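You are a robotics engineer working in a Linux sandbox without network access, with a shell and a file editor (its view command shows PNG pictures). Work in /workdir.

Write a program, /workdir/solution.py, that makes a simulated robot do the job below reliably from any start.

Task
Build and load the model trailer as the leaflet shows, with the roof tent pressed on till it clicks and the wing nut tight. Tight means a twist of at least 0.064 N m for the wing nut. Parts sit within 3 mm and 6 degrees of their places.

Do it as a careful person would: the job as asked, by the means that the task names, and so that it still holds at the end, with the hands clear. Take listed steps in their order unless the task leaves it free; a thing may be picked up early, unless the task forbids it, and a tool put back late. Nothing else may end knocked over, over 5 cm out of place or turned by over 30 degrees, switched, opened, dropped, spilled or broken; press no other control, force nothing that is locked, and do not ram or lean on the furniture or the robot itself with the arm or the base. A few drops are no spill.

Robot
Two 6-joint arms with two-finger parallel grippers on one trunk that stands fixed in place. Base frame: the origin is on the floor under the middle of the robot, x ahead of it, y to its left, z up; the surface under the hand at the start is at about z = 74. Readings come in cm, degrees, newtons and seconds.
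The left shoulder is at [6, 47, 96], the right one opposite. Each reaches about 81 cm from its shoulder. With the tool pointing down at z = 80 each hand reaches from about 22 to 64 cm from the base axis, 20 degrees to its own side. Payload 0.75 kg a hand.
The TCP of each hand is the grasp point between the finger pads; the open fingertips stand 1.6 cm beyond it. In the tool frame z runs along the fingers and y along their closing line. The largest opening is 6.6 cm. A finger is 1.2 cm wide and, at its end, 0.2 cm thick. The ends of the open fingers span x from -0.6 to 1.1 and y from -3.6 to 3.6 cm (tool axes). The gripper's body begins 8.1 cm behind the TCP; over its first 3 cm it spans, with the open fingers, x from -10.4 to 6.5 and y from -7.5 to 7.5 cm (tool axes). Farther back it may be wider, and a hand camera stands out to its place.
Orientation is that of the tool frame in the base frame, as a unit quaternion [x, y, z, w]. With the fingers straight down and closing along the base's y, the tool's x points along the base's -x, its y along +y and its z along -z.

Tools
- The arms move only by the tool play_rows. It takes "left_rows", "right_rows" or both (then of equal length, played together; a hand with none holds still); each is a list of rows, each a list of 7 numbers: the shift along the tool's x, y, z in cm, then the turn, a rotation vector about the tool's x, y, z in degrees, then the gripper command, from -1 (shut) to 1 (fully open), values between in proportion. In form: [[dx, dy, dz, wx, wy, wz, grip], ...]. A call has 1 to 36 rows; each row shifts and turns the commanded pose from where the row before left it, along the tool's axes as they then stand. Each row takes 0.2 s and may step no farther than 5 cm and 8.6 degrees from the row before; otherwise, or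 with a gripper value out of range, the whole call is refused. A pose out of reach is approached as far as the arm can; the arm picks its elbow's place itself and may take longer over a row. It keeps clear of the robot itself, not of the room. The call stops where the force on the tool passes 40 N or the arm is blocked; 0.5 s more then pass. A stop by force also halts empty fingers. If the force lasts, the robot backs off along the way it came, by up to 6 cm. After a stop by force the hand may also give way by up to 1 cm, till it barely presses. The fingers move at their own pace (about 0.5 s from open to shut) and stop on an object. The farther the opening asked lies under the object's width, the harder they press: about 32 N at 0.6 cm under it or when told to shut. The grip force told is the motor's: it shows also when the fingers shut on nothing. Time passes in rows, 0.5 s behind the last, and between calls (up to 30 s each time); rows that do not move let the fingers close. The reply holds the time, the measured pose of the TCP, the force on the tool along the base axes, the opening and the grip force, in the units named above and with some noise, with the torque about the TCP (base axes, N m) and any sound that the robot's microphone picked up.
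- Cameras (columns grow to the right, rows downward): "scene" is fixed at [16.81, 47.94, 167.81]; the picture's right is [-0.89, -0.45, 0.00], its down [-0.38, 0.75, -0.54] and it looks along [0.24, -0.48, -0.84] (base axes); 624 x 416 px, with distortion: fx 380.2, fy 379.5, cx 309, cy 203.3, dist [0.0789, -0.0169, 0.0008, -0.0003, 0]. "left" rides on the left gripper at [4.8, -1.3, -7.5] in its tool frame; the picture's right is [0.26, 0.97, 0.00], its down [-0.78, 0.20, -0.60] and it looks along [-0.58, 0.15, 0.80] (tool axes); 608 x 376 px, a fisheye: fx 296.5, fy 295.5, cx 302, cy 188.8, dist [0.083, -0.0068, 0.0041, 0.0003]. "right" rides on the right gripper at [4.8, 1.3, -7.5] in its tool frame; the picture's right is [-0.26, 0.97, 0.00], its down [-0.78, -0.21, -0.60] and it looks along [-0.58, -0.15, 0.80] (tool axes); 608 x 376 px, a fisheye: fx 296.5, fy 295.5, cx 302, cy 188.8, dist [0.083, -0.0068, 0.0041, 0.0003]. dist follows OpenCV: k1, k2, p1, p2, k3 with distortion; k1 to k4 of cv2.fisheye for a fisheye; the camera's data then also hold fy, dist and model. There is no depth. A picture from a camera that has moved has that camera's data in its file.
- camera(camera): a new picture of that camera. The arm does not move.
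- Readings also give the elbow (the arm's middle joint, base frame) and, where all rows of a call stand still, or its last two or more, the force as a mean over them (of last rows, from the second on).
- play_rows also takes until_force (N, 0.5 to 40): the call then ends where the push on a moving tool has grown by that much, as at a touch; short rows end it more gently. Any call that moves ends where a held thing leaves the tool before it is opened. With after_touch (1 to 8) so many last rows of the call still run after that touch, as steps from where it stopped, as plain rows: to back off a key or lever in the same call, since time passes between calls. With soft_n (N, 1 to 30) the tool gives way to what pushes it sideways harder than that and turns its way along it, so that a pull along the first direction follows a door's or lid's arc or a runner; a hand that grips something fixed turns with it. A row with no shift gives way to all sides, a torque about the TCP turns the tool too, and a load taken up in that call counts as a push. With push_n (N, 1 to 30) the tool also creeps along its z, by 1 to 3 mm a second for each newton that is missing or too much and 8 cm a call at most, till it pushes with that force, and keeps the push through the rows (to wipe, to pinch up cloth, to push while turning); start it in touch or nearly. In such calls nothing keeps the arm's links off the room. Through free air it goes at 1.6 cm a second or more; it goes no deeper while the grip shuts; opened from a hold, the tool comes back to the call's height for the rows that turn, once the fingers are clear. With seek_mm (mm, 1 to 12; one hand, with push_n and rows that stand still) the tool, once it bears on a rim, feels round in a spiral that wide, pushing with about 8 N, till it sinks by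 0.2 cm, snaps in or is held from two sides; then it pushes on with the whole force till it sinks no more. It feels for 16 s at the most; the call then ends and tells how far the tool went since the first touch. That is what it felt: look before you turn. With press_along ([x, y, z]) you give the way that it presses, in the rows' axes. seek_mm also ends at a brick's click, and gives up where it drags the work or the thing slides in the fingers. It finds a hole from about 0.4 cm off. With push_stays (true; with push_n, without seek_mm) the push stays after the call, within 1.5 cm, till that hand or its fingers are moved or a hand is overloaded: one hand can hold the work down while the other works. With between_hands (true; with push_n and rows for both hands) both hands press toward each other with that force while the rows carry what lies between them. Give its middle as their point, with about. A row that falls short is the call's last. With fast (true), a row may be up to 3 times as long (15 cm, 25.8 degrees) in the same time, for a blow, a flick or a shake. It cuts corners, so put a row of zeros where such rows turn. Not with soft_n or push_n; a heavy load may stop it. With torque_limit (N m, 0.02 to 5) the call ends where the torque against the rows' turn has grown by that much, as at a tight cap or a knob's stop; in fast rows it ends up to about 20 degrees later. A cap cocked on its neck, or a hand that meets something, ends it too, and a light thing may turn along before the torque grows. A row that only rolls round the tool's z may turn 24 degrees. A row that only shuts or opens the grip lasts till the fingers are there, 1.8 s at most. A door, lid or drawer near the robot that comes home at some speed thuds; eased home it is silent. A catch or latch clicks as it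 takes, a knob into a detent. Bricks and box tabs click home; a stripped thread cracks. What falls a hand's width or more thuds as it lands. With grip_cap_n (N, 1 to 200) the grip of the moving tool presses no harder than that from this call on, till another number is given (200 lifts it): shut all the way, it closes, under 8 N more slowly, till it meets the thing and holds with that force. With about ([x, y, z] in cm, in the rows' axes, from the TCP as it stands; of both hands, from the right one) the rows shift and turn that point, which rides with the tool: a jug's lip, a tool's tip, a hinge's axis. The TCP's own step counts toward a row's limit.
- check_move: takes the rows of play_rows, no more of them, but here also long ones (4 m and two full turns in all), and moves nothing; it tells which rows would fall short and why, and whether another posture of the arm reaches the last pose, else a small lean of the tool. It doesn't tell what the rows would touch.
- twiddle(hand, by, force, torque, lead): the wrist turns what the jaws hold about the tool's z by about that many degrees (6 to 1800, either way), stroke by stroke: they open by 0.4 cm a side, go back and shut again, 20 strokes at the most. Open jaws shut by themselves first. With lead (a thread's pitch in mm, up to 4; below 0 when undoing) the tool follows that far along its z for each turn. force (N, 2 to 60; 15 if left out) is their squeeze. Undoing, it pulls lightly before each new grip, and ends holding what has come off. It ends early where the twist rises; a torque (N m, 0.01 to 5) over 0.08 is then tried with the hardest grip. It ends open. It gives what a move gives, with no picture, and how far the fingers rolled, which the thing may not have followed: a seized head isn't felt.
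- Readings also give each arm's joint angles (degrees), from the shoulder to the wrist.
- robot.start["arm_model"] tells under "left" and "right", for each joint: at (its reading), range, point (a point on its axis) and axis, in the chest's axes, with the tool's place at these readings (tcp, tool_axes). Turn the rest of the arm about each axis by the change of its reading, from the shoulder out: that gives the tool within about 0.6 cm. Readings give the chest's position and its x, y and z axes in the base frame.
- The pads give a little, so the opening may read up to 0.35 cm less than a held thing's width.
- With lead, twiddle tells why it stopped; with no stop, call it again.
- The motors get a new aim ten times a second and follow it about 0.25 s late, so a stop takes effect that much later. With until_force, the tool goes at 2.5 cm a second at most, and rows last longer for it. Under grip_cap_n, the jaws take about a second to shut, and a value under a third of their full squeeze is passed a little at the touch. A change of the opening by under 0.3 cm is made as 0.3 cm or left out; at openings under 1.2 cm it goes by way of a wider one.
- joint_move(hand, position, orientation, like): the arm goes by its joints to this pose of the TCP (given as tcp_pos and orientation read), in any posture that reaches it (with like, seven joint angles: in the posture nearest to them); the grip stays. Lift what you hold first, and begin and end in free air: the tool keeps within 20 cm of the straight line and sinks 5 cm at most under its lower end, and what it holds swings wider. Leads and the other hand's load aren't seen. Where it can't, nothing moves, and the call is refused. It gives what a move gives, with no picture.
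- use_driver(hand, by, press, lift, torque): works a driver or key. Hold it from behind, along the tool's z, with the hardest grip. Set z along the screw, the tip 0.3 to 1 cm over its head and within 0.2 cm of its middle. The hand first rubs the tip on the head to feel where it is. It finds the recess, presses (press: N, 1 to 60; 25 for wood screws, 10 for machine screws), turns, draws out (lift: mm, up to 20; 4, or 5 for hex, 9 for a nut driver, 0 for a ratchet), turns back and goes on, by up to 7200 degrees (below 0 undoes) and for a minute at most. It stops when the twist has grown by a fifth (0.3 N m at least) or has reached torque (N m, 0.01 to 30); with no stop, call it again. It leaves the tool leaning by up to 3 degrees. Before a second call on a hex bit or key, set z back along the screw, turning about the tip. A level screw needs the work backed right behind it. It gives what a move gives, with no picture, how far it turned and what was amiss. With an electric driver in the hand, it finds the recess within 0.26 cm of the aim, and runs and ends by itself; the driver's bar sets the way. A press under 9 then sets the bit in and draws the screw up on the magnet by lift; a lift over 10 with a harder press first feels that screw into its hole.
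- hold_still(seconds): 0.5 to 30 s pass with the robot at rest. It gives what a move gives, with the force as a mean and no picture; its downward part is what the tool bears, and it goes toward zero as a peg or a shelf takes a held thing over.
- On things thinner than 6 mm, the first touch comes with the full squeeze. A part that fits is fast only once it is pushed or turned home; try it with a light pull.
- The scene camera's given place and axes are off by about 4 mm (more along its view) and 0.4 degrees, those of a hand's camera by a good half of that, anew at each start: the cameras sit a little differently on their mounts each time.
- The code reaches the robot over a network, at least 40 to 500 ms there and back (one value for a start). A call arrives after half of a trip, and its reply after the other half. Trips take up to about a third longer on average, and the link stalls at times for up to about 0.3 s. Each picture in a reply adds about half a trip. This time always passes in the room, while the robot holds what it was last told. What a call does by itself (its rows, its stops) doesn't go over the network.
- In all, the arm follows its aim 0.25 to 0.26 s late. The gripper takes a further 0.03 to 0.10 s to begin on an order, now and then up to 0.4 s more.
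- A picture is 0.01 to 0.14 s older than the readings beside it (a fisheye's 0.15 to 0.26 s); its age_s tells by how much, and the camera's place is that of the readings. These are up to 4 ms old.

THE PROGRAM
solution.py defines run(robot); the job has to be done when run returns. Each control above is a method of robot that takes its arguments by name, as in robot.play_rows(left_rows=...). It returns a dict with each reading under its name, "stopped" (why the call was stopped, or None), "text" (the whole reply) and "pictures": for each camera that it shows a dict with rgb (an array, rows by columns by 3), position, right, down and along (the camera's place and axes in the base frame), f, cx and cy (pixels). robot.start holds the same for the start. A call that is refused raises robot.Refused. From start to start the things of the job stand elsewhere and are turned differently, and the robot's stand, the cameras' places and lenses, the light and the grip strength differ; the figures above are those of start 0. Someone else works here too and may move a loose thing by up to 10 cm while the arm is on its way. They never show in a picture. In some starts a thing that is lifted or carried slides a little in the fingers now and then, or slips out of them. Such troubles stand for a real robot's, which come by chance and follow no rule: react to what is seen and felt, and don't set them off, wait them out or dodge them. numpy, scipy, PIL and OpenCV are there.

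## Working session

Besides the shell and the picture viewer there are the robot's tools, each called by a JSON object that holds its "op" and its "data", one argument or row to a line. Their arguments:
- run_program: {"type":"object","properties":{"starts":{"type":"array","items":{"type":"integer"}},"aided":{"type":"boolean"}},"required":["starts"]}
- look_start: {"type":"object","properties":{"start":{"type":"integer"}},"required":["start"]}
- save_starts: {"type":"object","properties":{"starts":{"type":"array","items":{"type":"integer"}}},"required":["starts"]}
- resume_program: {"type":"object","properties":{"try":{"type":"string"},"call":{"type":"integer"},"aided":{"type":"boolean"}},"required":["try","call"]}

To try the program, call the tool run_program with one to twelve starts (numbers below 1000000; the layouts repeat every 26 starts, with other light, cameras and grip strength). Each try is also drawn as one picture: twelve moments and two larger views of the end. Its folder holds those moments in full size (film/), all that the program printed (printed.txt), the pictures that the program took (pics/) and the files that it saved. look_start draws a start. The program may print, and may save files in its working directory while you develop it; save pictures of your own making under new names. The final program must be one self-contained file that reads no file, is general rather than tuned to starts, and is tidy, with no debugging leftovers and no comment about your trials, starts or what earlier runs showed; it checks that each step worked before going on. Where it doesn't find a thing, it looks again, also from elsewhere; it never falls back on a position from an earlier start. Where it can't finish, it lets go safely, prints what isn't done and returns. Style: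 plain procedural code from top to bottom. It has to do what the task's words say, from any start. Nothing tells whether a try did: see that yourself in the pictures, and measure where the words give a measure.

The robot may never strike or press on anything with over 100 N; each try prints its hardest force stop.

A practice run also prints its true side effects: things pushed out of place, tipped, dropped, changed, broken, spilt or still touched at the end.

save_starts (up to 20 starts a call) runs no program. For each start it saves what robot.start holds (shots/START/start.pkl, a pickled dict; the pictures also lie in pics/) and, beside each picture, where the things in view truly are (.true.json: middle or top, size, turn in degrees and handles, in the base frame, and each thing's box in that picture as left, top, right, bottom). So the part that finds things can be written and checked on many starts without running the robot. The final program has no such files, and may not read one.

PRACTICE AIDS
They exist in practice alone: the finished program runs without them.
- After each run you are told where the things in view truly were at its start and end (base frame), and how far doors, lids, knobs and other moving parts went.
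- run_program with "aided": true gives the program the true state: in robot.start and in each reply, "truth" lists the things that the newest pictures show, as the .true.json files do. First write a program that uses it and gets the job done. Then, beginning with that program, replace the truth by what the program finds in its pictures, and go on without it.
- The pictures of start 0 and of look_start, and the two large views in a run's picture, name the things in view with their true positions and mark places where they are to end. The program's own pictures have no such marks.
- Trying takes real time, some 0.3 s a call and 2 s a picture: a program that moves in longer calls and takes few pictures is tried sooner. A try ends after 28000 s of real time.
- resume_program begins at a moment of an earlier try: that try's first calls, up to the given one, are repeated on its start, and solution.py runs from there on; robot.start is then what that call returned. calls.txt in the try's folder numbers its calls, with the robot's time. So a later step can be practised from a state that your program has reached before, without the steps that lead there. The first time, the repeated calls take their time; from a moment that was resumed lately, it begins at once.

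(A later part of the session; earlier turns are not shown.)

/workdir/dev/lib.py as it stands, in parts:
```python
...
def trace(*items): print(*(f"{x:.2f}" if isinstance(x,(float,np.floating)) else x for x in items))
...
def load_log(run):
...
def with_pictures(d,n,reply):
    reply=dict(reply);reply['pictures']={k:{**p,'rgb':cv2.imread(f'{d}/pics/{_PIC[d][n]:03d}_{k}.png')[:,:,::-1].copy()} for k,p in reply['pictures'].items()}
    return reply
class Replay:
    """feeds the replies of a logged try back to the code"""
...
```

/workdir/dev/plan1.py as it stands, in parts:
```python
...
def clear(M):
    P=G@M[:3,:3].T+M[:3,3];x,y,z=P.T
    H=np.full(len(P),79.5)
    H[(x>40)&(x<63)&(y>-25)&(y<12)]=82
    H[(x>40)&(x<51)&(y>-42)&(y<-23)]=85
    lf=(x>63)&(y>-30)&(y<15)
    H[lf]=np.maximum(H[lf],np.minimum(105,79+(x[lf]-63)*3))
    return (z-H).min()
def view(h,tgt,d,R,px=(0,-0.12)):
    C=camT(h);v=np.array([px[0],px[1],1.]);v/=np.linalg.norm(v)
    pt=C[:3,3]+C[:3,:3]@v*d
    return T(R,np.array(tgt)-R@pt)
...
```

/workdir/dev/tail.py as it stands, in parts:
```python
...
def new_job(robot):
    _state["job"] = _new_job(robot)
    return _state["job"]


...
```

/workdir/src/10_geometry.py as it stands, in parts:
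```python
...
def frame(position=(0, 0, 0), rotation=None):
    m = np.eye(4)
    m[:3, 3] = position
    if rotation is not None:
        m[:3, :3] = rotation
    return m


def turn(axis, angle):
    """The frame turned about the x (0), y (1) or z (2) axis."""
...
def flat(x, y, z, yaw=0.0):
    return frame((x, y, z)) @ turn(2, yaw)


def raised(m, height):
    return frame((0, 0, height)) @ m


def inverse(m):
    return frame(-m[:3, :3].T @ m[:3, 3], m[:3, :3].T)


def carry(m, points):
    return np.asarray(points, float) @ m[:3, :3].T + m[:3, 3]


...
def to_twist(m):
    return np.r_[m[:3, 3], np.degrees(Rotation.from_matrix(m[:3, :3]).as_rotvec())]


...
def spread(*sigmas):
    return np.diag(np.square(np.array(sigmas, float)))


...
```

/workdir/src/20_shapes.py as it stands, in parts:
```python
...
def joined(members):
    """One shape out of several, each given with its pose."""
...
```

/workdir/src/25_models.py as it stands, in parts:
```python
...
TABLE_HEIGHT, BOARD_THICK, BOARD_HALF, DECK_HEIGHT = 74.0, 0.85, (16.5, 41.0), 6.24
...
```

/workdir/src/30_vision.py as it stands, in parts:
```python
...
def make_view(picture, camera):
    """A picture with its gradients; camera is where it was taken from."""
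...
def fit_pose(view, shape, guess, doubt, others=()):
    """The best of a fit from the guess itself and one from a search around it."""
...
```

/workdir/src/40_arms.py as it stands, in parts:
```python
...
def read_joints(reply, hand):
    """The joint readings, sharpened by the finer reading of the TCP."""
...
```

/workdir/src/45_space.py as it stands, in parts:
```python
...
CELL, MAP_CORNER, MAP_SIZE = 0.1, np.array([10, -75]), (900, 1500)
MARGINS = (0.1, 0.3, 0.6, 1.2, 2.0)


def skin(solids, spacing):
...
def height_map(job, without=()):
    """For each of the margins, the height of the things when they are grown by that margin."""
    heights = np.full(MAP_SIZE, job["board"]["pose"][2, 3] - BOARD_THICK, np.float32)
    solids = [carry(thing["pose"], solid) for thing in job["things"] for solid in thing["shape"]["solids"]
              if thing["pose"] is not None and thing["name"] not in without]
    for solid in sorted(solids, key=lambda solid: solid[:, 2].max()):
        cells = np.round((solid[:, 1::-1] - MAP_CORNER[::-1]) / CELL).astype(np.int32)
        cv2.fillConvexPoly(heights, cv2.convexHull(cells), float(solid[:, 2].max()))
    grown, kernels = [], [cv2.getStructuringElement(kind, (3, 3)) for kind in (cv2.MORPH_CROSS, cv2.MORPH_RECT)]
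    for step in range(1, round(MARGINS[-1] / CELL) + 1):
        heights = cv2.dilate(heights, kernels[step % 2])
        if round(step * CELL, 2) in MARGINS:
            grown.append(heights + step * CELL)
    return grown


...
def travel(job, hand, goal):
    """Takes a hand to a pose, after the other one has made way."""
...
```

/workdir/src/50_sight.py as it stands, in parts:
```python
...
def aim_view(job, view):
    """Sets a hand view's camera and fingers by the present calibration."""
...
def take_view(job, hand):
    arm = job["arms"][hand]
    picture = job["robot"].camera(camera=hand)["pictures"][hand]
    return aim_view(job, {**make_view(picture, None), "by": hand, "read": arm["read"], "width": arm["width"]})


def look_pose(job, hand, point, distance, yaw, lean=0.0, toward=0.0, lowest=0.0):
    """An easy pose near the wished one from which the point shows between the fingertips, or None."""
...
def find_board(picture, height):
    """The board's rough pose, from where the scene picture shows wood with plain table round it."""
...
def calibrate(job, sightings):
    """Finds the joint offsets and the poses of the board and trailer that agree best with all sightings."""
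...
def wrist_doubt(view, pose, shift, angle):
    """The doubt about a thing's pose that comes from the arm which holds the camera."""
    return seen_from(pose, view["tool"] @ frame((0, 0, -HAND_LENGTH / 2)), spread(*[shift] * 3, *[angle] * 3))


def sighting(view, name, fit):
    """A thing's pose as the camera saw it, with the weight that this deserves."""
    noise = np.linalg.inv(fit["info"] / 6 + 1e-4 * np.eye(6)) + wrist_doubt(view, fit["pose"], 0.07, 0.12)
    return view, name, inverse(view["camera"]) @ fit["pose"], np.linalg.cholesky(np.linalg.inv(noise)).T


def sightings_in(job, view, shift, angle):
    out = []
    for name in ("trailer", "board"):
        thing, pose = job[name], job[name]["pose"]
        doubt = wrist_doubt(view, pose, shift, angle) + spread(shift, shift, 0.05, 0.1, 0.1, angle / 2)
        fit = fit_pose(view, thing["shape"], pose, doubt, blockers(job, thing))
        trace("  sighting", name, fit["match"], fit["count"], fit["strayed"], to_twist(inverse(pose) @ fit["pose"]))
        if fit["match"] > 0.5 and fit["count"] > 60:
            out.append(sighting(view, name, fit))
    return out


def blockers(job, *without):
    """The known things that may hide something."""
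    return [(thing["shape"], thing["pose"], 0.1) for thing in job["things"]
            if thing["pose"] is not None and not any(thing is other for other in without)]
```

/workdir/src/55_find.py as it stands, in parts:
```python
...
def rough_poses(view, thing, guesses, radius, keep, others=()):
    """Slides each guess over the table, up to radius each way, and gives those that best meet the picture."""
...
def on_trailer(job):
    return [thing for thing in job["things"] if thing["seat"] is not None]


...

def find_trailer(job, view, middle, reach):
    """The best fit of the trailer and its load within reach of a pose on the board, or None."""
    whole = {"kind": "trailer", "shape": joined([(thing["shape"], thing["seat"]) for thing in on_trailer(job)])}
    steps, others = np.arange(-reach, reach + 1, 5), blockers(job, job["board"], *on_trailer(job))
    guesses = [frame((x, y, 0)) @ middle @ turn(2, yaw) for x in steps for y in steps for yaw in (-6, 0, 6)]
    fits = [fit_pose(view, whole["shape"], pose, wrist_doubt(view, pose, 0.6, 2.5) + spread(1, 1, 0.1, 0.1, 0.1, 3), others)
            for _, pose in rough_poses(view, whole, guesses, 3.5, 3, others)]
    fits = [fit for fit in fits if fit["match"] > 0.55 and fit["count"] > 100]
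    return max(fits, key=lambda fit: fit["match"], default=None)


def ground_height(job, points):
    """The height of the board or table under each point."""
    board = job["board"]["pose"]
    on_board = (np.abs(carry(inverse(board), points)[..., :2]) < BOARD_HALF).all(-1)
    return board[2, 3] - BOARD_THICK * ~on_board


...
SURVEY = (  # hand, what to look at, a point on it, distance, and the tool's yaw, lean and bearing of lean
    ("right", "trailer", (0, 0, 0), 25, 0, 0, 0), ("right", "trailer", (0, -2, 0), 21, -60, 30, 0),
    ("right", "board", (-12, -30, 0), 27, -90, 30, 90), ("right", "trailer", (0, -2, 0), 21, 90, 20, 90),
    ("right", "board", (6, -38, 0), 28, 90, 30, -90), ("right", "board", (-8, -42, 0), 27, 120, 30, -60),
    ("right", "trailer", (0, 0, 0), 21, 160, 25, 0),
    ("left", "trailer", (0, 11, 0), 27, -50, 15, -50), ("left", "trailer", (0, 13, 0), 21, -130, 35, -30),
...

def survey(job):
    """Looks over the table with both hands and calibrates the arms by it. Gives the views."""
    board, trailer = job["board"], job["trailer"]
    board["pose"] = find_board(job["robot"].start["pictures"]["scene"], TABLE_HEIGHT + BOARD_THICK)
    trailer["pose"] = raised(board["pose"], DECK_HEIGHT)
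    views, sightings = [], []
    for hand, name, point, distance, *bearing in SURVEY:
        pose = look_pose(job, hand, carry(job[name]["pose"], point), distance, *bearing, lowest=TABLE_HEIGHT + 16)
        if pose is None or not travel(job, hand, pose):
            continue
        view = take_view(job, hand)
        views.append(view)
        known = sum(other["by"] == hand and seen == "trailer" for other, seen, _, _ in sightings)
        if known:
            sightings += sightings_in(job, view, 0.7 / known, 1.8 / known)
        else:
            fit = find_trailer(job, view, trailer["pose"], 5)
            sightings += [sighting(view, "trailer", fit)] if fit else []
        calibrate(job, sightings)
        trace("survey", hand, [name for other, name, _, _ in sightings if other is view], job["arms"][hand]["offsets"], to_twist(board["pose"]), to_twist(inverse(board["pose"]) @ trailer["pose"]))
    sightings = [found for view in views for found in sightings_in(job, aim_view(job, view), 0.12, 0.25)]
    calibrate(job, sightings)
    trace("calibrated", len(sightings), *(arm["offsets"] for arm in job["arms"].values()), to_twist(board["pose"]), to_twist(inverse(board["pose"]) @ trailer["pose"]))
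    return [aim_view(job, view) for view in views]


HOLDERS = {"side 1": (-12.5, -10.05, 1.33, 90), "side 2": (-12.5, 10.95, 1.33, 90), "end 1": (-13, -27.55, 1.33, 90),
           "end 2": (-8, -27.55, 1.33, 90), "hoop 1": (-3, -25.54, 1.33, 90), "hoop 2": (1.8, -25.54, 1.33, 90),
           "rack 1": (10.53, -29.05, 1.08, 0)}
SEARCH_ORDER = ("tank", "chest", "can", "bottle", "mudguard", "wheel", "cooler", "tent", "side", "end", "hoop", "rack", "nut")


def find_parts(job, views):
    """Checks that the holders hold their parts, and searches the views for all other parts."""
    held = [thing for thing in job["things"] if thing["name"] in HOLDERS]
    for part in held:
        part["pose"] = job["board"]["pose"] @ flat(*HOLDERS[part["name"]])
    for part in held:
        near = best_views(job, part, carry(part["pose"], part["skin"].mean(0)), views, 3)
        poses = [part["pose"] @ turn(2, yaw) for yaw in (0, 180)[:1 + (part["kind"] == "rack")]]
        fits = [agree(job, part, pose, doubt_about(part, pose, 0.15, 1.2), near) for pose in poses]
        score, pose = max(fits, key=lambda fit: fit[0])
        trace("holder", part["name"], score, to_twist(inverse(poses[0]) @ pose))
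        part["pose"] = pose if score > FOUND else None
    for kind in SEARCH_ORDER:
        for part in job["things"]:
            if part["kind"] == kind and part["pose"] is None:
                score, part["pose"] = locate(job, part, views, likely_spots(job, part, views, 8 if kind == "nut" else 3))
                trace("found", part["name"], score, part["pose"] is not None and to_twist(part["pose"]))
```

```bash
cd /workdir/runs; for d in 019_*; do echo $d $(grep -a "^\[[0-9]*\] draw" $d/trace.txt | cut -d' ' -f3,4 | tr '\n' ';') $(grep -c "NOTE\|FAILED" $d/trace.txt) $(grep "found" $d/trace.txt | awk '{printf "%s %s, ", $3,$5}'); done; grep -h -B1 "seated?" 013_start7/trace.txt | grep -v "^--" | awk '/sight/{n=$3} /seated/{print n, $0}' | cut -c1-120; sed -n '689,710p' 013_start7/trace.txt | cut -c1-130; grep "NOTE\|FAILED" 019_start13/trace.txt | cut -c1-250
```

```text
019_start0 6.99 0.00;0.80 1.06; 0 tank 0.80, chest 0.81, can 0.85, can 0.85, bottle 0.76, mudguard 0.82, mudguard 0.80, wheel 0.94, cooler 0.88, tent 0.85, nut 0.71,
019_start13 6.99 0.00;0.92 1.70;0.61 1.65; 0 tank 0.87, chest 0.84, can 0.90, can 0.85, bottle 0.77, mudguard 0.82, mudguard 0.84, wheel 0.91, cooler 0.85, tent 0.85, nut 0.64,
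019_start15 6.99 0.00;0.80 0.55; 0 tank 0.83, chest 0.86, can 0.76, can 0.81, bottle 0.78, mudguard 0.80, mudguard 0.85, wheel 0.93, cooler 0.88, tent 0.81, nut 0.62,
019_start18 6.99 0.00;0.54 1.05; 0 tank 0.88, chest 0.83, can 0.87, can 0.86, bottle 0.78, mudguard 0.85, mudguard 0.88, wheel 0.93, cooler 0.84, tent 0.86, nut 0.69,
019_start19 6.99 0.00;0.50 0.72; 0 tank 0.86, chest 0.82, can 0.78, can 0.72, bottle 0.68, mudguard 0.79, mudguard 0.78, wheel 0.93, cooler 0.81, tent 0.86, nut 0.65,
019_start24 6.99 0.00;0.87 0.68; 0 tank 0.74, chest 0.78, can 0.77, can 0.69, bottle 0.70, mudguard 0.80, mudguard 0.74, wheel 0.86, cooler 0.88, tent 0.85, side 0.77, side 0.53, end 0.74, hoop 0.45, rack 0.50, nut 0.67,
019_start3 6.99 0.00;0.52 1.01; 0 tank 0.86, chest 0.84, can 0.85, can 0.82, bottle 0.74, mudguard 0.85, mudguard 0.78, wheel 0.93, cooler 0.87, tent 0.86, nut 0.65,
019_start4 6.99 0.00;0.75 1.27; 0 tank 0.86, chest 0.82, can 0.82, can 0.69, bottle 0.65, mudguard 0.80, mudguard 0.85, wheel 0.93, cooler 0.76, tent 0.83, nut 0.65,
019_start6 6.99 0.00;0.65 0.80; 0 tank 0.81, chest 0.85, can 0.79, can 0.76, bottle 0.60, mudguard 0.80, mudguard 0.81, wheel 0.93, cooler 0.89, tent 0.86, nut 0.40,
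019_start9 6.99 0.00;0.87 1.47; 0 tank 0.75, chest 0.84, can 0.85, can 0.73, bottle 0.65, mudguard 0.74, mudguard 0.85, wheel 0.94, cooler 0.85, tent 0.74, nut 0.63,
mudguard [104]   seated? 0.07 -0.13 0.02 [-0.03 -0.02 -0.06  0.3  -0.76 -0.43]
mudguard [149]   seated? 0.14 -0.05 0.05 [-0.05  0.1   0.    0.72 -0.35  0.28]
tank [193]   seated? 0.11 0.04 0.11 [-0.1   0.    0.07 -0.42 -0.49 -0.42]
cooler [240]   seated? 0.16 0.06 0.09 [ 0.04  0.14  0.08 -0.43 -0.04  0.23]
chest [287]   seated? 0.03 0.16 0.21 [-0.03 -0.01  0.18  0.29  0.3  -0.01]
can [335]   seated? 0.14 -0.07 0.06 [-0.12 -0.04 -0.01  0.32  2.15  0.94]
can [360]   seated? 0.07 -0.02 0.02 [ 0.02  0.06 -0.    0.11  0.68 -0.21]
bottle [386]   seated? 0.13 -0.07 -0.03 [-0.03 -0.13 -0.05 -1.22  0.13  0.  ]
side [408]   seated? 0.10 -0.05 0.12 [-0.07 -0.02  0.04 -0.52  0.55  0.17]
side [457]   seated? 0.10 -0.07 -0.05 [ 0.07  0.02 -0.06  0.71  0.03  0.27]
end [484]   seated? 0.04 -0.07 -0.00 [-0.01 -0.01 -0.04  0.39  0.37  0.29]
end [515]   seated? 0.10 -0.02 0.02 [ 0.08 -0.04  0.   -0.81  0.2   0.19]
hoop [556]   seated? 0.20 -0.07 0.14 [-0.04  0.05  0.04 -0.38  0.94 -1.41]
hoop [610]   seated? 0.18 -0.21 -0.05 [ 0.09  0.02 -0.13  0.2   0.78 -1.21]
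rack [641]   seated? 0.10 -0.13 0.02 [ 0.09 -0.   -0.05 -0.07 -0.7  -0.06]
wheel [664]   seated? 0.04 0.10 0.18 [-0.03  0.03  0.14 -0.68  0.63 -0.01]
tent [712]   seated? 0.16 0.15 0.27 [-0.15  0.    0.21  0.09  0.72  0.24]
[641] CHECKPOINT 15 time 1132.20 real 1195.30
[641] MOVE wheel 1 right True 2.32 5.66 lean 34.45 34.49 [0.21 0.37 2.4 ] [ 47.38 -24.28  88.7 ] 1132.20
[643]    sight wheel 1 0.91 94.52 [-0.15 -0.04  0.28 -1.1  -0.21 -0.01]
[646]    sight wheel 1 0.90 98.27 [ 0.02  0.04  0.03 -0.09  0.01 -0.  ]
[650]    in [-0.12 -0.03  0.06 -0.07 -0.15 -0.13]
[651]    shut 5.56 5.66 32.20
[654]    load wheel 1 0.84 88.62 [-0.05 -0.01 -0.01 -0.11 -0.44  0.08]
[654]    trailer 0.71 235.09 [ 0.06 -0.1  -0.04 -0.53  0.56 -0.33]
[654]     carrier 0.73 162.15 [-0.    0.01 -0.   -0.03 -0.23  0.34]
[654]   over 5.10 [0.47 5.12 5.21] [-0.04  0.42  5.17  0.55 -0.86  0.96]
[657]    load wheel 1 0.88 93.83 [ 0.    0.   -0.    0.03  0.03 -0.02]
[657]    trailer 0.70 239.41 [ 0.04  0.06  0.06  0.37 -0.03 -0.18]
[657]     carrier 0.77 176.10 [-0.02  0.02  0.01 -0.06 -0.15  0.39]
[657]   over 3.60 [0.08 3.46 3.48] [ 0.03  0.07  3.47  0.14  0.16 -0.07]
[657]   ready [ 0.03  0.07  3.47  0.14  0.16 -0.07]
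[658]   on stud [-0.07  0.01  2.62  0.04  0.37 -0.16] [1.1, 1.3, 2.2]
[659]   wheel down [-0.18 -0.07  0.19 -0.1   0.27 -0.33] [1.9, 2.7, 5.4]
[664]    trailer 0.72 329.52 [-0.01 -0.04 -0.03  0.04  0.12 -0.29]
[664]     carrier 0.78 236.06 [-0.01 -0.03  0.03  0.35 -0.    0.13]
[664]    sight wheel 1 0.80 75.75 [-0.03  0.03  0.14 -0.68  0.63 -0.01]
[664]   seated? 0.04 0.10 0.18 [-0.03  0.03  0.14 -0.68  0.63 -0.01]
[664] CHECKPOINT 16 time 1178.00 real 1259.29
```

```bash
cd /workdir/runs; grep -v "   try" 019_start24/trace.txt | cut -c1-200 | head -75; grep "nut" 019_start6/trace.txt 011_start6/trace.txt | cut -c1-150 | tail -12
```

```text
[3] survey right ['trailer'] [ 0.03 -0.12  0.02  2.12  1.81  0.46] [48.   -2.5  74.82  0.    0.    2.  ] [ 1.33 -3.67  6.24  0.    0.    1.18]
[5]   sighting trailer 0.80 553.79 0.52 [-0.13 -0.21 -0.01 -0.89  0.26 -0.07]
[5]   sighting board 0.45 133.43 2.71 [-3.17  0.04 -0.63 -0.78  3.91  1.05]
[5] survey right ['trailer'] [ 0.02 -0.06 -0.31  2.03  1.98  2.06] [48.   -2.5  74.94  0.    0.    2.  ] [ 1.31 -3.85  6.24  0.    0.   -0.37]
[7]   sighting trailer 0.00 0.00 0.00 [0. 0. 0. 0. 0. 0.]
[7]   sighting board 0.43 132.47 2.86 [ 1.58  0.49 -0.06  0.3  -0.76  0.14]
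[7] survey right [] [ 0.   -0.06 -0.31  2.03  1.98  2.07] [48.   -2.5  74.94  0.    0.    2.  ] [ 1.33 -3.87  6.24  0.    0.   -0.39]
[9]   sighting trailer 0.81 730.49 1.04 [-0.   -0.23 -0.07 -0.27 -0.73 -0.07]
[9]   sighting board 0.52 86.00 3.09 [ 1.87  0.21  0.37 -0.04 -1.49 -1.66]
[9] survey right ['trailer', 'board'] [ 0.04 -0.28  0.03  2.11  2.1   2.69] [49.86 -2.36 74.97  0.    0.    0.13] [-0.61 -4.14  6.24  0.    0.    0.92]
[11]   sighting trailer 0.95 82.31 0.59 [-0.18 -0.16 -0.   -0.1   0.19  0.07]
[11]   sighting board 0.43 135.01 1.94 [-0.46  0.57  0.45  0.83  0.05  0.73]
[11] survey right ['trailer'] [ 0.01 -0.43  0.2   2.12  2.09  2.96] [49.83 -2.4  74.99  0.    0.   -0.17] [-0.59 -4.2   6.24  0.    0.    0.92]
[13]   sighting trailer 0.00 0.00 0.00 [0. 0. 0. 0. 0. 0.]
[13]   sighting board 0.35 122.19 2.40 [ 0.18  0.46  0.63  0.5  -0.38  0.5 ]
[13] survey right [] [ 0.   -0.43  0.2   2.12  2.09  2.96] [49.84 -2.4  74.99  0.    0.   -0.18] [-0.59 -4.2   6.24  0.    0.    0.92]
[15]   sighting trailer 0.83 581.15 0.80 [ 0.17 -0.05  0.05 -0.21 -0.09 -0.07]
[15]   sighting board 0.43 140.98 1.86 [ 0.49  0.25  0.16  0.31 -0.26 -0.19]
[15] survey right ['trailer'] [ 0.   -0.4   0.23  2.15  2.01  3.01] [49.86 -2.33 74.96  0.    0.   -0.27] [-0.56 -4.27  6.24  0.    0.    0.94]
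[18] survey left ['trailer'] [-0.31 -0.15 -0.02  0.28  0.52 -6.  ] [50.78 -3.21 74.94  0.    0.   -1.46] [-0.56 -4.27  6.24  0.    0.    0.93]
[20]   sighting trailer 0.69 706.54 0.42 [ 0.14 -0.14  0.08 -0.02 -0.58  0.3 ]
[20]   sighting board 0.49 134.40 3.79 [-4.41  0.37 -0.1   0.26  1.87  0.17]
[20] survey left ['trailer'] [-0.14 -0.46  0.68 -0.    0.18 -5.75] [50.67 -3.12 74.86  0.    0.   -1.3 ] [-0.56 -4.23  6.24  0.    0.    0.95]
[22]   sighting trailer 0.00 0.00 0.00 [0. 0. 0. 0. 0. 0.]
[22]   sighting board 0.31 59.69 2.60 [-0.48  1.31 -0.22  0.38  0.38  0.93]
[22] survey left [] [-0.14 -0.46  0.68 -0.    0.18 -5.75] [50.67 -3.11 74.86  0.    0.   -1.3 ] [-0.56 -4.24  6.24  0.    0.    0.95]
[24]   sighting trailer 0.67 194.54 1.33 [-0.24  0.02 -0.18  0.68 -0.18 -1.05]
[24]   sighting board 0.38 73.81 3.33 [-1.04  0.92 -0.07  1.36 -0.2   0.82]
[24] survey left ['trailer'] [-0.11 -0.37  0.53 -0.05  0.23 -5.67] [50.71 -3.14 74.86  0.    0.   -1.36] [-0.56 -4.24  6.24  0.    0.    0.94]
[26]   sighting trailer 0.66 54.85 0.89 [-0.3  -0.06 -0.07  0.06 -0.23 -0.21]
[26]   sighting board 0.62 103.74 4.08 [ 0.53  1.45 -0.3   0.54  0.09  0.82]
[26] survey left ['board'] [-0.03 -0.54  0.8  -0.12  0.14 -5.54] [50.83 -1.69 74.87  0.    0.   -0.9 ] [-0.71 -5.59  6.24  0.    0.    0.54]
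[28]   sighting trailer 0.72 98.64 0.87 [-0.11 -0.18 -0.09  0.02 -0.15 -0.4 ]
[28]   sighting board 0.31 80.32 2.36 [-0.61 -0.29  0.33 -0.36 -0.06  0.26]
[28] survey left ['trailer'] [-0.   -0.48  0.79 -0.08  0.05 -5.56] [50.87 -1.65 74.83  0.    0.   -0.91] [-0.72 -5.64  6.24  0.    0.    0.52]
[30]   sighting trailer 0.67 465.73 0.58 [-0.03 -0.05 -0.02 -0.01 -0.14 -0.22]
[30]   sighting board 0.38 66.46 1.45 [ 0.06 -0.15  0.14  0.01 -0.29 -0.56]
[30] survey left ['trailer'] [ 0.02 -0.5   0.88 -0.09 -0.03 -5.57] [50.88 -1.63 74.8   0.    0.   -0.9 ] [-0.72 -5.64  6.24  0.    0.    0.49]
[32]   sighting trailer 0.70 47.75 0.80 [ 0.09 -0.14  0.09 -0.15  0.05  0.22]
[32]   sighting board 0.47 80.13 3.27 [-0.11 -0.27  0.46 -0.42  0.12  0.79]
[32] survey left [] [ 0.02 -0.5   0.88 -0.09 -0.03 -5.57] [50.88 -1.63 74.8   0.    0.   -0.9 ] [-0.72 -5.64  6.24  0.    0.    0.49]
[34]   sighting trailer 0.61 274.48 1.40 [ 0.34 -0.08 -0.23  0.05 -0.05  0.38]
[34]   sighting board 0.39 92.63 3.15 [-0.35 -0.16  0.55 -0.14  0.9   0.4 ]
[34] survey left ['trailer'] [ 0.02 -0.47  0.68 -0.13  0.25 -5.54] [50.87 -1.65 74.82  0.    0.   -0.83] [-0.71 -5.63  6.24  0.    0.    0.43]
[36]   sighting trailer 0.66 303.96 0.46 [ 0.01 -0.02 -0.01  0.04  0.01  0.12]
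[36]   sighting board 0.39 43.44 2.80 [ 0.64 -0.07 -0.   -0.06 -0.54  0.04]
[36] survey left ['trailer'] [ 0.02 -0.47  0.66 -0.14  0.25 -5.54] [50.87 -1.66 74.83  0.    0.   -0.84] [-0.72 -5.64  6.24  0.    0.    0.44]
[36]   sighting trailer 0.76 699.52 1.23 [-0.14  0.03 -0.07  0.08  0.31  0.03]
[36]   sighting board 0.54 189.19 3.29 [-0.03 -0.18 -0.06  0.5  -0.13 -0.37]
[36]   sighting trailer 0.80 557.26 1.45 [-0.03  0.08 -0.05  0.26  0.26  0.11]
[36]   sighting board 0.41 151.30 2.62 [-0.45  0.18  0.02 -0.02  0.08  0.2 ]
[36]   sighting trailer 0.00 0.00 0.00 [0. 0. 0. 0. 0. 0.]
[36]   sighting board 0.39 115.83 1.30 [ 0.11 -0.   -0.1  -0.07 -0.02  0.17]
[36]   sighting trailer 0.81 731.11 0.81 [ 0.04 -0.05 -0.03 -0.18 -0.12 -0.01]
[36]   sighting board 0.50 84.01 2.26 [ 0.13 -0.19  0.09 -0.04 -0.21 -0.46]
[36]   sighting trailer 0.94 82.40 0.44 [-0.03 -0.07  0.   -0.03 -0.01  0.07]
[36]   sighting board 0.48 149.69 2.50 [-0.37 -0.21  0.2  -0.01  0.08  0.37]
[36]   sighting trailer 0.00 0.00 0.00 [0. 0. 0. 0. 0. 0.]
[36]   sighting board 0.43 144.99 2.91 [-0.   -0.26 -0.49 -0.34  0.04  0.3 ]
[36]   sighting trailer 0.83 582.18 0.82 [ 0.12 -0.01  0.05 -0.1  -0.03  0.  ]
[36]   sighting board 0.44 152.01 1.74 [ 0.22  0.06 -0.05 -0.07  0.   -0.3 ]
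[36]   sighting trailer 0.64 520.63 1.29 [-0.07  0.02  0.02 -0.15  0.19 -0.17]
[36]   sighting board 0.36 83.05 3.13 [-0.11 -0.05  0.18  0.   -0.19 -0.78]
[36]   sighting trailer 0.68 703.14 1.11 [ 0.1   0.05  0.01 -0.   -0.24  0.18]
[36]   sighting board 0.36 98.67 2.10 [-0.18 -0.14  0.23 -0.42  0.01 -0.12]
[36]   sighting trailer 0.00 0.00 0.00 [0. 0. 0. 0. 0. 0.]
[36]   sighting board 0.37 72.11 1.62 [ 0.08 -0.04  0.16 -0.14 -0.14  0.33]
[36]   sighting trailer 0.61 178.68 1.99 [-0.18  0.04 -0.09  0.28 -0.06 -0.46]
[36]   sighting board 0.33 66.04 1.60 [ 0.15  0.08 -0.06 -0.02  0.02  0.42]
[36]   sighting trailer 0.67 55.75 1.39 [-0.35 -0.04  0.07 -0.04  0.06 -0.15]
[36]   sighting board 0.66 106.19 1.44 [ 0.23  0.03  0.09 -0.11  0.01  0.34]
[36]   sighting trailer 0.70 96.82 1.16 [-0.11 -0.12 -0.04  0.04 -0.04 -0.26]
[36]   sighting board 0.28 72.38 1.94 [-0.03 -0.22  0.18 -0.17 -0.29  0.08]
[36]   sighting trailer 0.67 464.89 0.81 [-0.06 -0.05  0.   -0.01 -0.06 -0.21]
[36]   sighting board 0.37 65.73 2.08 [ 0.09 -0.14  0.1   0.07 -0.23 -0.43]
019_start6/trace.txt:[36]    try nut 1 [ 0.   -0.01  1.  ] 3 0.23 [ -12.5    -0.67   -0.03   -0.01    0.56 -179.87]
019_start6/trace.txt:[36]    try nut 1 [ 0.01 -0.01  1.  ] 1 0.24 [ -3.23 -32.71   0.04  -0.59  -0.12 -71.09]
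019_start6/trace.txt:[36]    try nut 1 [-0. -0.  1.] 2 0.19 [ -7.87 -33.17   0.    -0.06   0.06  70.84]
019_start6/trace.txt:[36]    try nut 1 [-0. -0.  1.] 1 0.24 [  9.68 -13.74  -0.    -0.23  -0.16  78.55]
019_start6/trace.txt:[36]    try nut 1 [-0.   -0.02  1.  ] 3 0.25 [ -13.21  -20.69   -0.04   -0.64    0.81 -100.56]
019_start6/trace.txt:[36]    try nut 1 [ 0. -0.  1.] 1 0.13 [ 13.63 -11.5   -0.04  -0.04  -0.39  99.17]
019_start6/trace.txt:[36]    try nut 1 [-0.   -0.01  1.  ] 2 0.28 [  -3.43  -18.64    0.04   -0.01    0.46 -120.05]
019_start6/trace.txt:[36]    try nut 1 [-0.01  0.01 -1.  ] 3 0.18 [ -13.08  -33.07    1.65  120.7  -133.26   -1.36]
019_start6/trace.txt:[36]    try nut 1 [ 0.  0. -1.] 3 0.01 [ -12.86   -0.21    1.66  115.58 -137.78   -0.13]
019_start6/trace.txt:[36]    try nut 1 [ 0.  1. -0.] 1 0.23 [  -2.7   -34.61    0.63   11.9  -121.52 -121.25]
019_start6/trace.txt:[36]    try nut 1 [0. 1. 0.] 2 0.22 [  -8.84  -36.15    0.63   13.26 -120.29 -120.63]
019_start6/trace.txt:[36] found nut 1 0.40 Falsegrep: 011_start6/trace.txt: No such file or directory
```

```bash
cd /workdir; cp -r src dev/src_v1; python3 - <<'E'
import re
def sub(f,a,b,n=1):
    s=open(f).read(); assert s.count(a)>=1,(f,a); open(f,'w').write(s.replace(a,b) if n==0 else s.replace(a,b,n))
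# body keep-out
sub('src/45_space.py','MARGINS = (0.1, 0.3, 0.6, 1.2, 2.0)\n','MARGINS = (0.1, 0.3, 0.6, 1.2, 2.0)\nTRUNK_FRONT, TRUNK_TOP = 16, 84\n')
sub('src/45_space.py','''    solids = [carry(thing["pose"], solid) for thing in job["things"]''','''    heights[:round((TRUNK_FRONT - MAP_CORNER[0]) / CELL)] = TRUNK_TOP
    solids = [carry(thing["pose"], solid) for thing in job["things"]''')
# board with its stock
sub('src/50_sight.py','''def sightings_in(job, view, shift, angle):
    out = []
    for name in ("trailer", "board"):
        thing, pose = job[name], job[name]["pose"]
        doubt = wrist_doubt(view, pose, shift, angle) + spread(shift, shift, 0.05, 0.1, 0.1, angle / 2)
        fit = fit_pose(view, thing["shape"], pose, doubt, blockers(job, thing))
        trace("  sighting", name, fit["match"], fit["count"], fit["strayed"], to_twist(inverse(pose) @ fit["pose"]))
        if fit["match"] > 0.5 and fit["count"] > 60:
            out.append(sighting(view, name, fit))
    return out


''','')
s=open('src/55_find.py').read()
a=s.index('def find_trailer');b=s.index('def ground_height')
s=s[:a]+'''def loaded_trailer(job):
    return joined([(thing["shape"], thing["seat"]) for thing in on_trailer(job)])


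def find_large(view, shape, middle, reach, others):
    """The best fit of a large level shape within reach of a pose, or None."""
    steps = np.arange(-reach, reach + 1, 5)
    guesses = [frame((x, y, 0)) @ middle @ turn(2, yaw) for x in steps for y in steps for yaw in (-6, -2, 2, 6)]
    fits = [fit_pose(view, shape, pose, wrist_doubt(view, pose, 0.6, 2.5) + spread(1, 1, 0.1, 0.1, 0.1, 3), others)
            for _, pose in rough_poses(view, {"kind": None, "shape": shape}, guesses, 3.5, 3, others)]
    trace("  large", [(round(fit["match"], 2), round(fit["count"])) for fit in fits])
    fits = [fit for fit in fits if fit["match"] > 0.55 and fit["count"] > 150]
    return max(fits, key=lambda fit: fit["match"], default=None)


'''+s[b:]
a=s.index('def survey(job)');b=s.index('def find_parts')
s=s[:a]+'''HOLDERS = {"side 1": (-12.5, -10.05, 1.33, 90), "side 2": (-12.5, 10.95, 1.33, 90), "end 1": (-13, -27.55, 1.33, 90),
           "end 2": (-8, -27.55, 1.33, 90), "hoop 1": (-3, -25.54, 1.33, 90), "hoop 2": (1.8, -25.54, 1.33, 90),
           "rack 1": (10.53, -29.05, 1.08, 0)}
SEARCH_ORDER = ("tank", "chest", "can", "bottle", "mudguard", "wheel", "cooler", "tent", "side", "end", "hoop", "rack", "nut")


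def sightings_in(job, view, shapes, known, slack):
    """Sightings of the trailer and the board: known ones are fitted near their poses, others searched for."""
    out = []
    for name, shape in shapes.items():
        pose = job[name]["pose"]
        others = [(shapes[other], job[other]["pose"], 0.1) for other in known if other != name]
        if name in known:
            doubt = wrist_doubt(view, pose, slack, 2.3 * slack) + spread(slack, slack, 0.05, 0.1, 0.1, slack)
            fit = fit_pose(view, shape, pose, doubt, others)
        else:
            fit = find_large(view, shape, pose, 5, others) if known or name == "trailer" else None
        trace("  sighting", name, *((fit["match"], fit["count"], fit["strayed"], to_twist(inverse(pose) @ fit["pose"])) if fit else ()))
        if fit and fit["match"] > 0.5 and fit["count"] > 60:
            out.append(sighting(view, name, fit))
    return out


def survey(job):
    """Looks over the table with both hands and calibrates the arms by it. Gives the views, or None."""
    board, trailer = job["board"], job["trailer"]
    board["pose"] = find_board(job["robot"].start["pictures"]["scene"], TABLE_HEIGHT + BOARD_THICK)
    trailer["pose"] = raised(board["pose"], DECK_HEIGHT)
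    stock = [(thing["shape"], flat(*HOLDERS[thing["name"]])) for thing in job["things"] if thing["name"] in HOLDERS]
    shapes = {"trailer": trailer["shape"], "board": joined([(board["shape"], np.eye(4)), *stock])}
    views, sightings = [], []
    for hand, name, point, distance, *bearing in SURVEY:
        pose = look_pose(job, hand, carry(job[name]["pose"], point), distance, *bearing, lowest=TABLE_HEIGHT + 16)
        if pose is None or not travel(job, hand, pose):
            continue
        views.append(take_view(job, hand))
        count = sum(view["by"] == hand and seen == "trailer" for view, seen, _, _ in sightings)
        known = {seen for _, seen, _, _ in sightings} if count else set()
        sightings += sightings_in(job, views[-1], shapes, known, 0.7 / max(1, count))
        calibrate(job, sightings)
        trace("survey", hand, [name for other, name, _, _ in sightings if other is views[-1]], job["arms"][hand]["offsets"], to_twist(board["pose"]), to_twist(inverse(board["pose"]) @ trailer["pose"]))
    if len({(view["by"], seen) for view, seen, _, _ in sightings}) < 4:
        return None
    sightings = [found for view in views for found in sightings_in(job, aim_view(job, view), shapes, shapes, 0.12)]
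    calibrate(job, sightings)
    trace("calibrated", len(sightings), *(arm["offsets"] for arm in job["arms"].values()), to_twist(board["pose"]), to_twist(inverse(board["pose"]) @ trailer["pose"]))
    return [aim_view(job, view) for view in views]


'''+s[b:]
s=s.replace('''-30))


HOLDERS''','''-30))
HOLDERS''')
open('src/55_find.py','w').write(s)
E
cat > dev/resurvey.py <<'E'
from lib import *
import lib,sys
def offline(run):
    """re-runs the survey's fitting on logged pictures"""
    d,L=load_log(run);job=new_job(Replay(run));shots=[];last=None
    for i,(name,k,r) in enumerate(L[:40]):
        if name=='camera' and len(shots)<17: shots.append((k['camera'],with_pictures(d,i,r)['pictures'][k['camera']],last))
        elif name!='camera': last=r
    def tv(job,hand):
        h,p,r=shots.pop(0);assert h==hand
        return aim_view(job,{**make_view(p,None),'by':h,'read':read_joints(r,h),'width':r[h+'_gripper_width']})
    lib.take_view=tv;lib.travel=lambda *a:True;lib.look_pose=lambda *a,**k:np.eye(4)
    return job,survey(job)
if __name__=='__main__':
  for run in sys.argv[2:]:
    out=[];lib.trace=lambda *a:out.append(' '.join(f"{x:.2f}" if isinstance(x,(float,np.floating)) else str(x) for x in a))
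    t=time.process_time();job,views=offline(run);t1=time.process_time()
    if sys.argv[1]=='v': print('\n'.join(o[:170] for o in out))
    if views is None: print(run,'FAILED');continue
    print(run,f'{t1-t:.0f}s',out[-1]);out.clear();find_parts(job,views)
    print('    ',' '.join(o.split()[1][:4]+' '+o.split()[3] for o in out if o.startswith(('holder','found'))),flush=True)
    pickle.dump({'arms':job['arms'],'poses':{t['name']:t['pose'] for t in job['things']}},open(f"/workdir/dev/all_{int(run.split('start')[1])%26}.pkl",'wb'))
E
cd dev; python3 resurvey.py v 019_start24 | grep -v "sighting trailer" | head -52
```

```text
  large [(np.float64(0.77), 704), (np.float64(0.76), 702), (np.float64(0.25), 235)]
  sighting board
survey right ['trailer'] [ 0.03 -0.12  0.01  2.14  1.83  0.47] [48.   -2.5  74.82  0.    0.    2.  ] [ 1.32 -3.67  6.24  0.    0.    1.18]
  large [(np.float64(0.66), 608), (np.float64(0.67), 610), (np.float64(0.67), 611)]
  sighting board 0.67 609.76 1.06 [-3.39  1.46  0.04 -0.66 -0.09  1.02]
survey right ['trailer', 'board'] [-0.02 -0.07 -0.21  2.14  1.95  2.02] [44.72 -0.96 74.89  0.    0.    1.59] [ 4.53 -5.5   6.24  0.    0.    0.05]
  sighting board 0.79 787.03 1.52 [ 0.17  0.07  0.47  0.29 -0.92 -0.3 ]
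survey right ['board'] [ 0.02 -0.33  0.23  1.83  2.06  3.13] [44.73 -1.14 74.91  0.    0.    0.65] [ 4.51 -5.59  6.24  0.    0.    0.05]
  sighting board 0.93 212.98 0.57 [-0.04 -0.25 -0.18 -0.42 -0.07  0.01]
survey right ['trailer', 'board'] [-0.   -0.5   0.31  2.06  2.06  3.04] [44.68 -1.14 74.97  0.    0.    0.67] [ 4.5  -5.55  6.24  0.    0.    0.02]
  sighting board 0.77 820.80 0.75 [-0.03 -0.18  0.03 -0.11 -0.19  0.09]
survey right ['trailer', 'board'] [-0.   -0.49  0.31  2.1   2.07  3.04] [44.66 -1.17 74.97  0.    0.    0.67] [ 4.49 -5.52  6.24  0.    0.    0.01]
  sighting board 0.77 690.74 0.72 [ 0.16 -0.15 -0.13 -0.24 -0.12 -0.11]
survey right ['board'] [-0.   -0.47  0.36  2.12  1.99  2.98] [44.65 -1.19 74.93  0.    0.    0.71] [ 4.49 -5.49  6.24  0.    0.    0.02]
  sighting board 0.86 666.68 1.05 [ 0.17 -0.    0.08 -0.17 -0.34  0.01]
survey right ['trailer', 'board'] [ 0.   -0.43  0.35  2.17  1.97  3.01] [44.68 -1.17 74.91  0.    0.    0.67] [ 4.49 -5.5   6.24  0.    0.    0.02]
  large [(np.float64(0.64), 525), (np.float64(0.64), 526), (np.float64(0.64), 524)]
  sighting board
survey left ['trailer'] [-0.38 -0.11  0.    0.28  0.4  -6.06] [45.65 -2.   74.91  0.    0.   -0.56] [ 4.49 -5.5   6.24  0.    0.    0.01]
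  sighting board 0.70 447.81 0.55 [ 0.03 -0.17  0.06 -0.13 -0.64  0.29]
survey left ['trailer', 'board'] [-0.24 -0.6   0.84 -0.02  0.29 -5.92] [45.41 -1.79 74.87  0.    0.   -0.25] [ 4.5  -5.5   6.24  0.    0.   -0.01]
  sighting board 0.77 159.05 0.62 [-0.01  0.11  0.06 -0.13 -0.29 -0.15]
survey left ['board'] [-0.2  -0.45  0.64 -0.13  0.3  -5.77] [45.47 -1.83 74.87  0.    0.   -0.32] [ 4.5  -5.52  6.24  0.    0.    0.  ]
  sighting board 0.84 288.92 0.97 [-0.02  0.1   0.13 -0.17 -0.54 -0.08]
survey left ['trailer', 'board'] [-0.16 -0.36  0.52 -0.21  0.32 -5.7 ] [45.48 -1.84 74.86  0.    0.   -0.34] [ 4.5  -5.52  6.24  0.    0.   -0.01]
  sighting board 0.87 151.71 1.00 [-0.23  0.02  0.05 -0.28  0.15 -0.16]
survey left ['board'] [-0.15 -0.42  0.61 -0.23  0.3  -5.74] [45.44 -1.82 74.85  0.    0.   -0.29] [ 4.52 -5.52  6.24  0.    0.   -0.02]
  sighting board 0.78 324.34 0.89 [-0.08 -0.08 -0.11  0.05 -0.18  0.1 ]
survey left ['trailer', 'board'] [-0.13 -0.45  0.67 -0.22  0.27 -5.74] [45.42 -1.81 74.83  0.    0.   -0.27] [ 4.52 -5.53  6.24  0.    0.   -0.05]
  sighting board 0.93 226.69 0.90 [-0.05 -0.05  0.   -0.14 -0.23 -0.03]
survey left ['trailer', 'board'] [-0.1  -0.47  0.75 -0.23  0.2  -5.72] [45.42 -1.8  74.81  0.    0.   -0.26] [ 4.53 -5.53  6.24  0.    0.   -0.08]
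  sighting board 0.92 271.01 0.84 [ 0.06 -0.17  0.01 -0.08  0.01  0.17]
survey left ['board'] [-0.1  -0.4   0.63 -0.21  0.25 -5.69] [45.45 -1.84 74.81  0.    0.   -0.29] [ 4.53 -5.53  6.24  0.    0.   -0.09]
  sighting board 0.83 277.76 1.13 [ 0.27 -0.23  0.03 -0.07 -0.2   0.14]
survey left ['trailer', 'board'] [-0.11 -0.24  0.34 -0.2   0.4  -5.62] [45.5  -1.89 74.82  0.    0.   -0.35] [ 4.54 -5.53  6.24  0.    0.   -0.09]
  sighting board 0.97 104.01 0.45 [ 0.09 -0.06  0.01 -0.04 -0.    0.07]
survey left ['trailer', 'board'] [-0.11 -0.24  0.33 -0.2   0.41 -5.61] [45.51 -1.9  74.82  0.    0.   -0.36] [ 4.54 -5.53  6.24  0.    0.   -0.09]
  sighting board 0.79 597.37 0.96 [-0.13  0.05 -0.01  0.17  0.21  0.03]
  sighting board 0.67 583.94 1.58 [-0.02  0.1   0.1   0.42 -0.02  0.01]
  sighting board 0.79 788.55 1.80 [ 0.26  0.17  0.32  0.28 -0.14 -0.32]
  sighting board 0.92 211.82 0.68 [-0.01 -0.07 -0.04 -0.13  0.   -0.13]
  sighting board 0.76 820.14 0.91 [-0.07 -0.11  0.04 -0.05 -0.08  0.12]
  sighting board 0.77 692.09 0.64 [ 0.07 -0.1  -0.06 -0.16 -0.02 -0.08]
  sighting board 0.85 662.08 1.21 [ 0.15 -0.    0.06 -0.14 -0.27 -0.01]
  sighting board 0.73 316.03 0.80 [-0.02 -0.06 -0.05  0.1  -0.04  0.04]
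  sighting board 0.70 446.29 1.16 [ 0.12  0.02  0.02 -0.04 -0.27  0.21]
  sighting board 0.77 157.59 0.73 [ 0.02  0.09  0.04 -0.03 -0.09 -0.03]
  sighting board 0.83 287.70 1.52 [-0.02  0.11  0.07 -0.04 -0.29 -0.06]
  sighting board 0.86 150.66 1.09 [-0.21  0.13 -0.04 -0.03  0.11 -0.12]
  sighting board 0.77 323.23 1.15 [-0.08 -0.03 -0.06  0.02 -0.14  0.06]
  sighting board 0.92 225.67 1.00 [-0.03 -0.01  0.02 -0.09 -0.21 -0.06]
  sighting board 0.92 270.01 0.50 [ 0.   -0.08  0.01 -0.07 -0.03  0.06]
```

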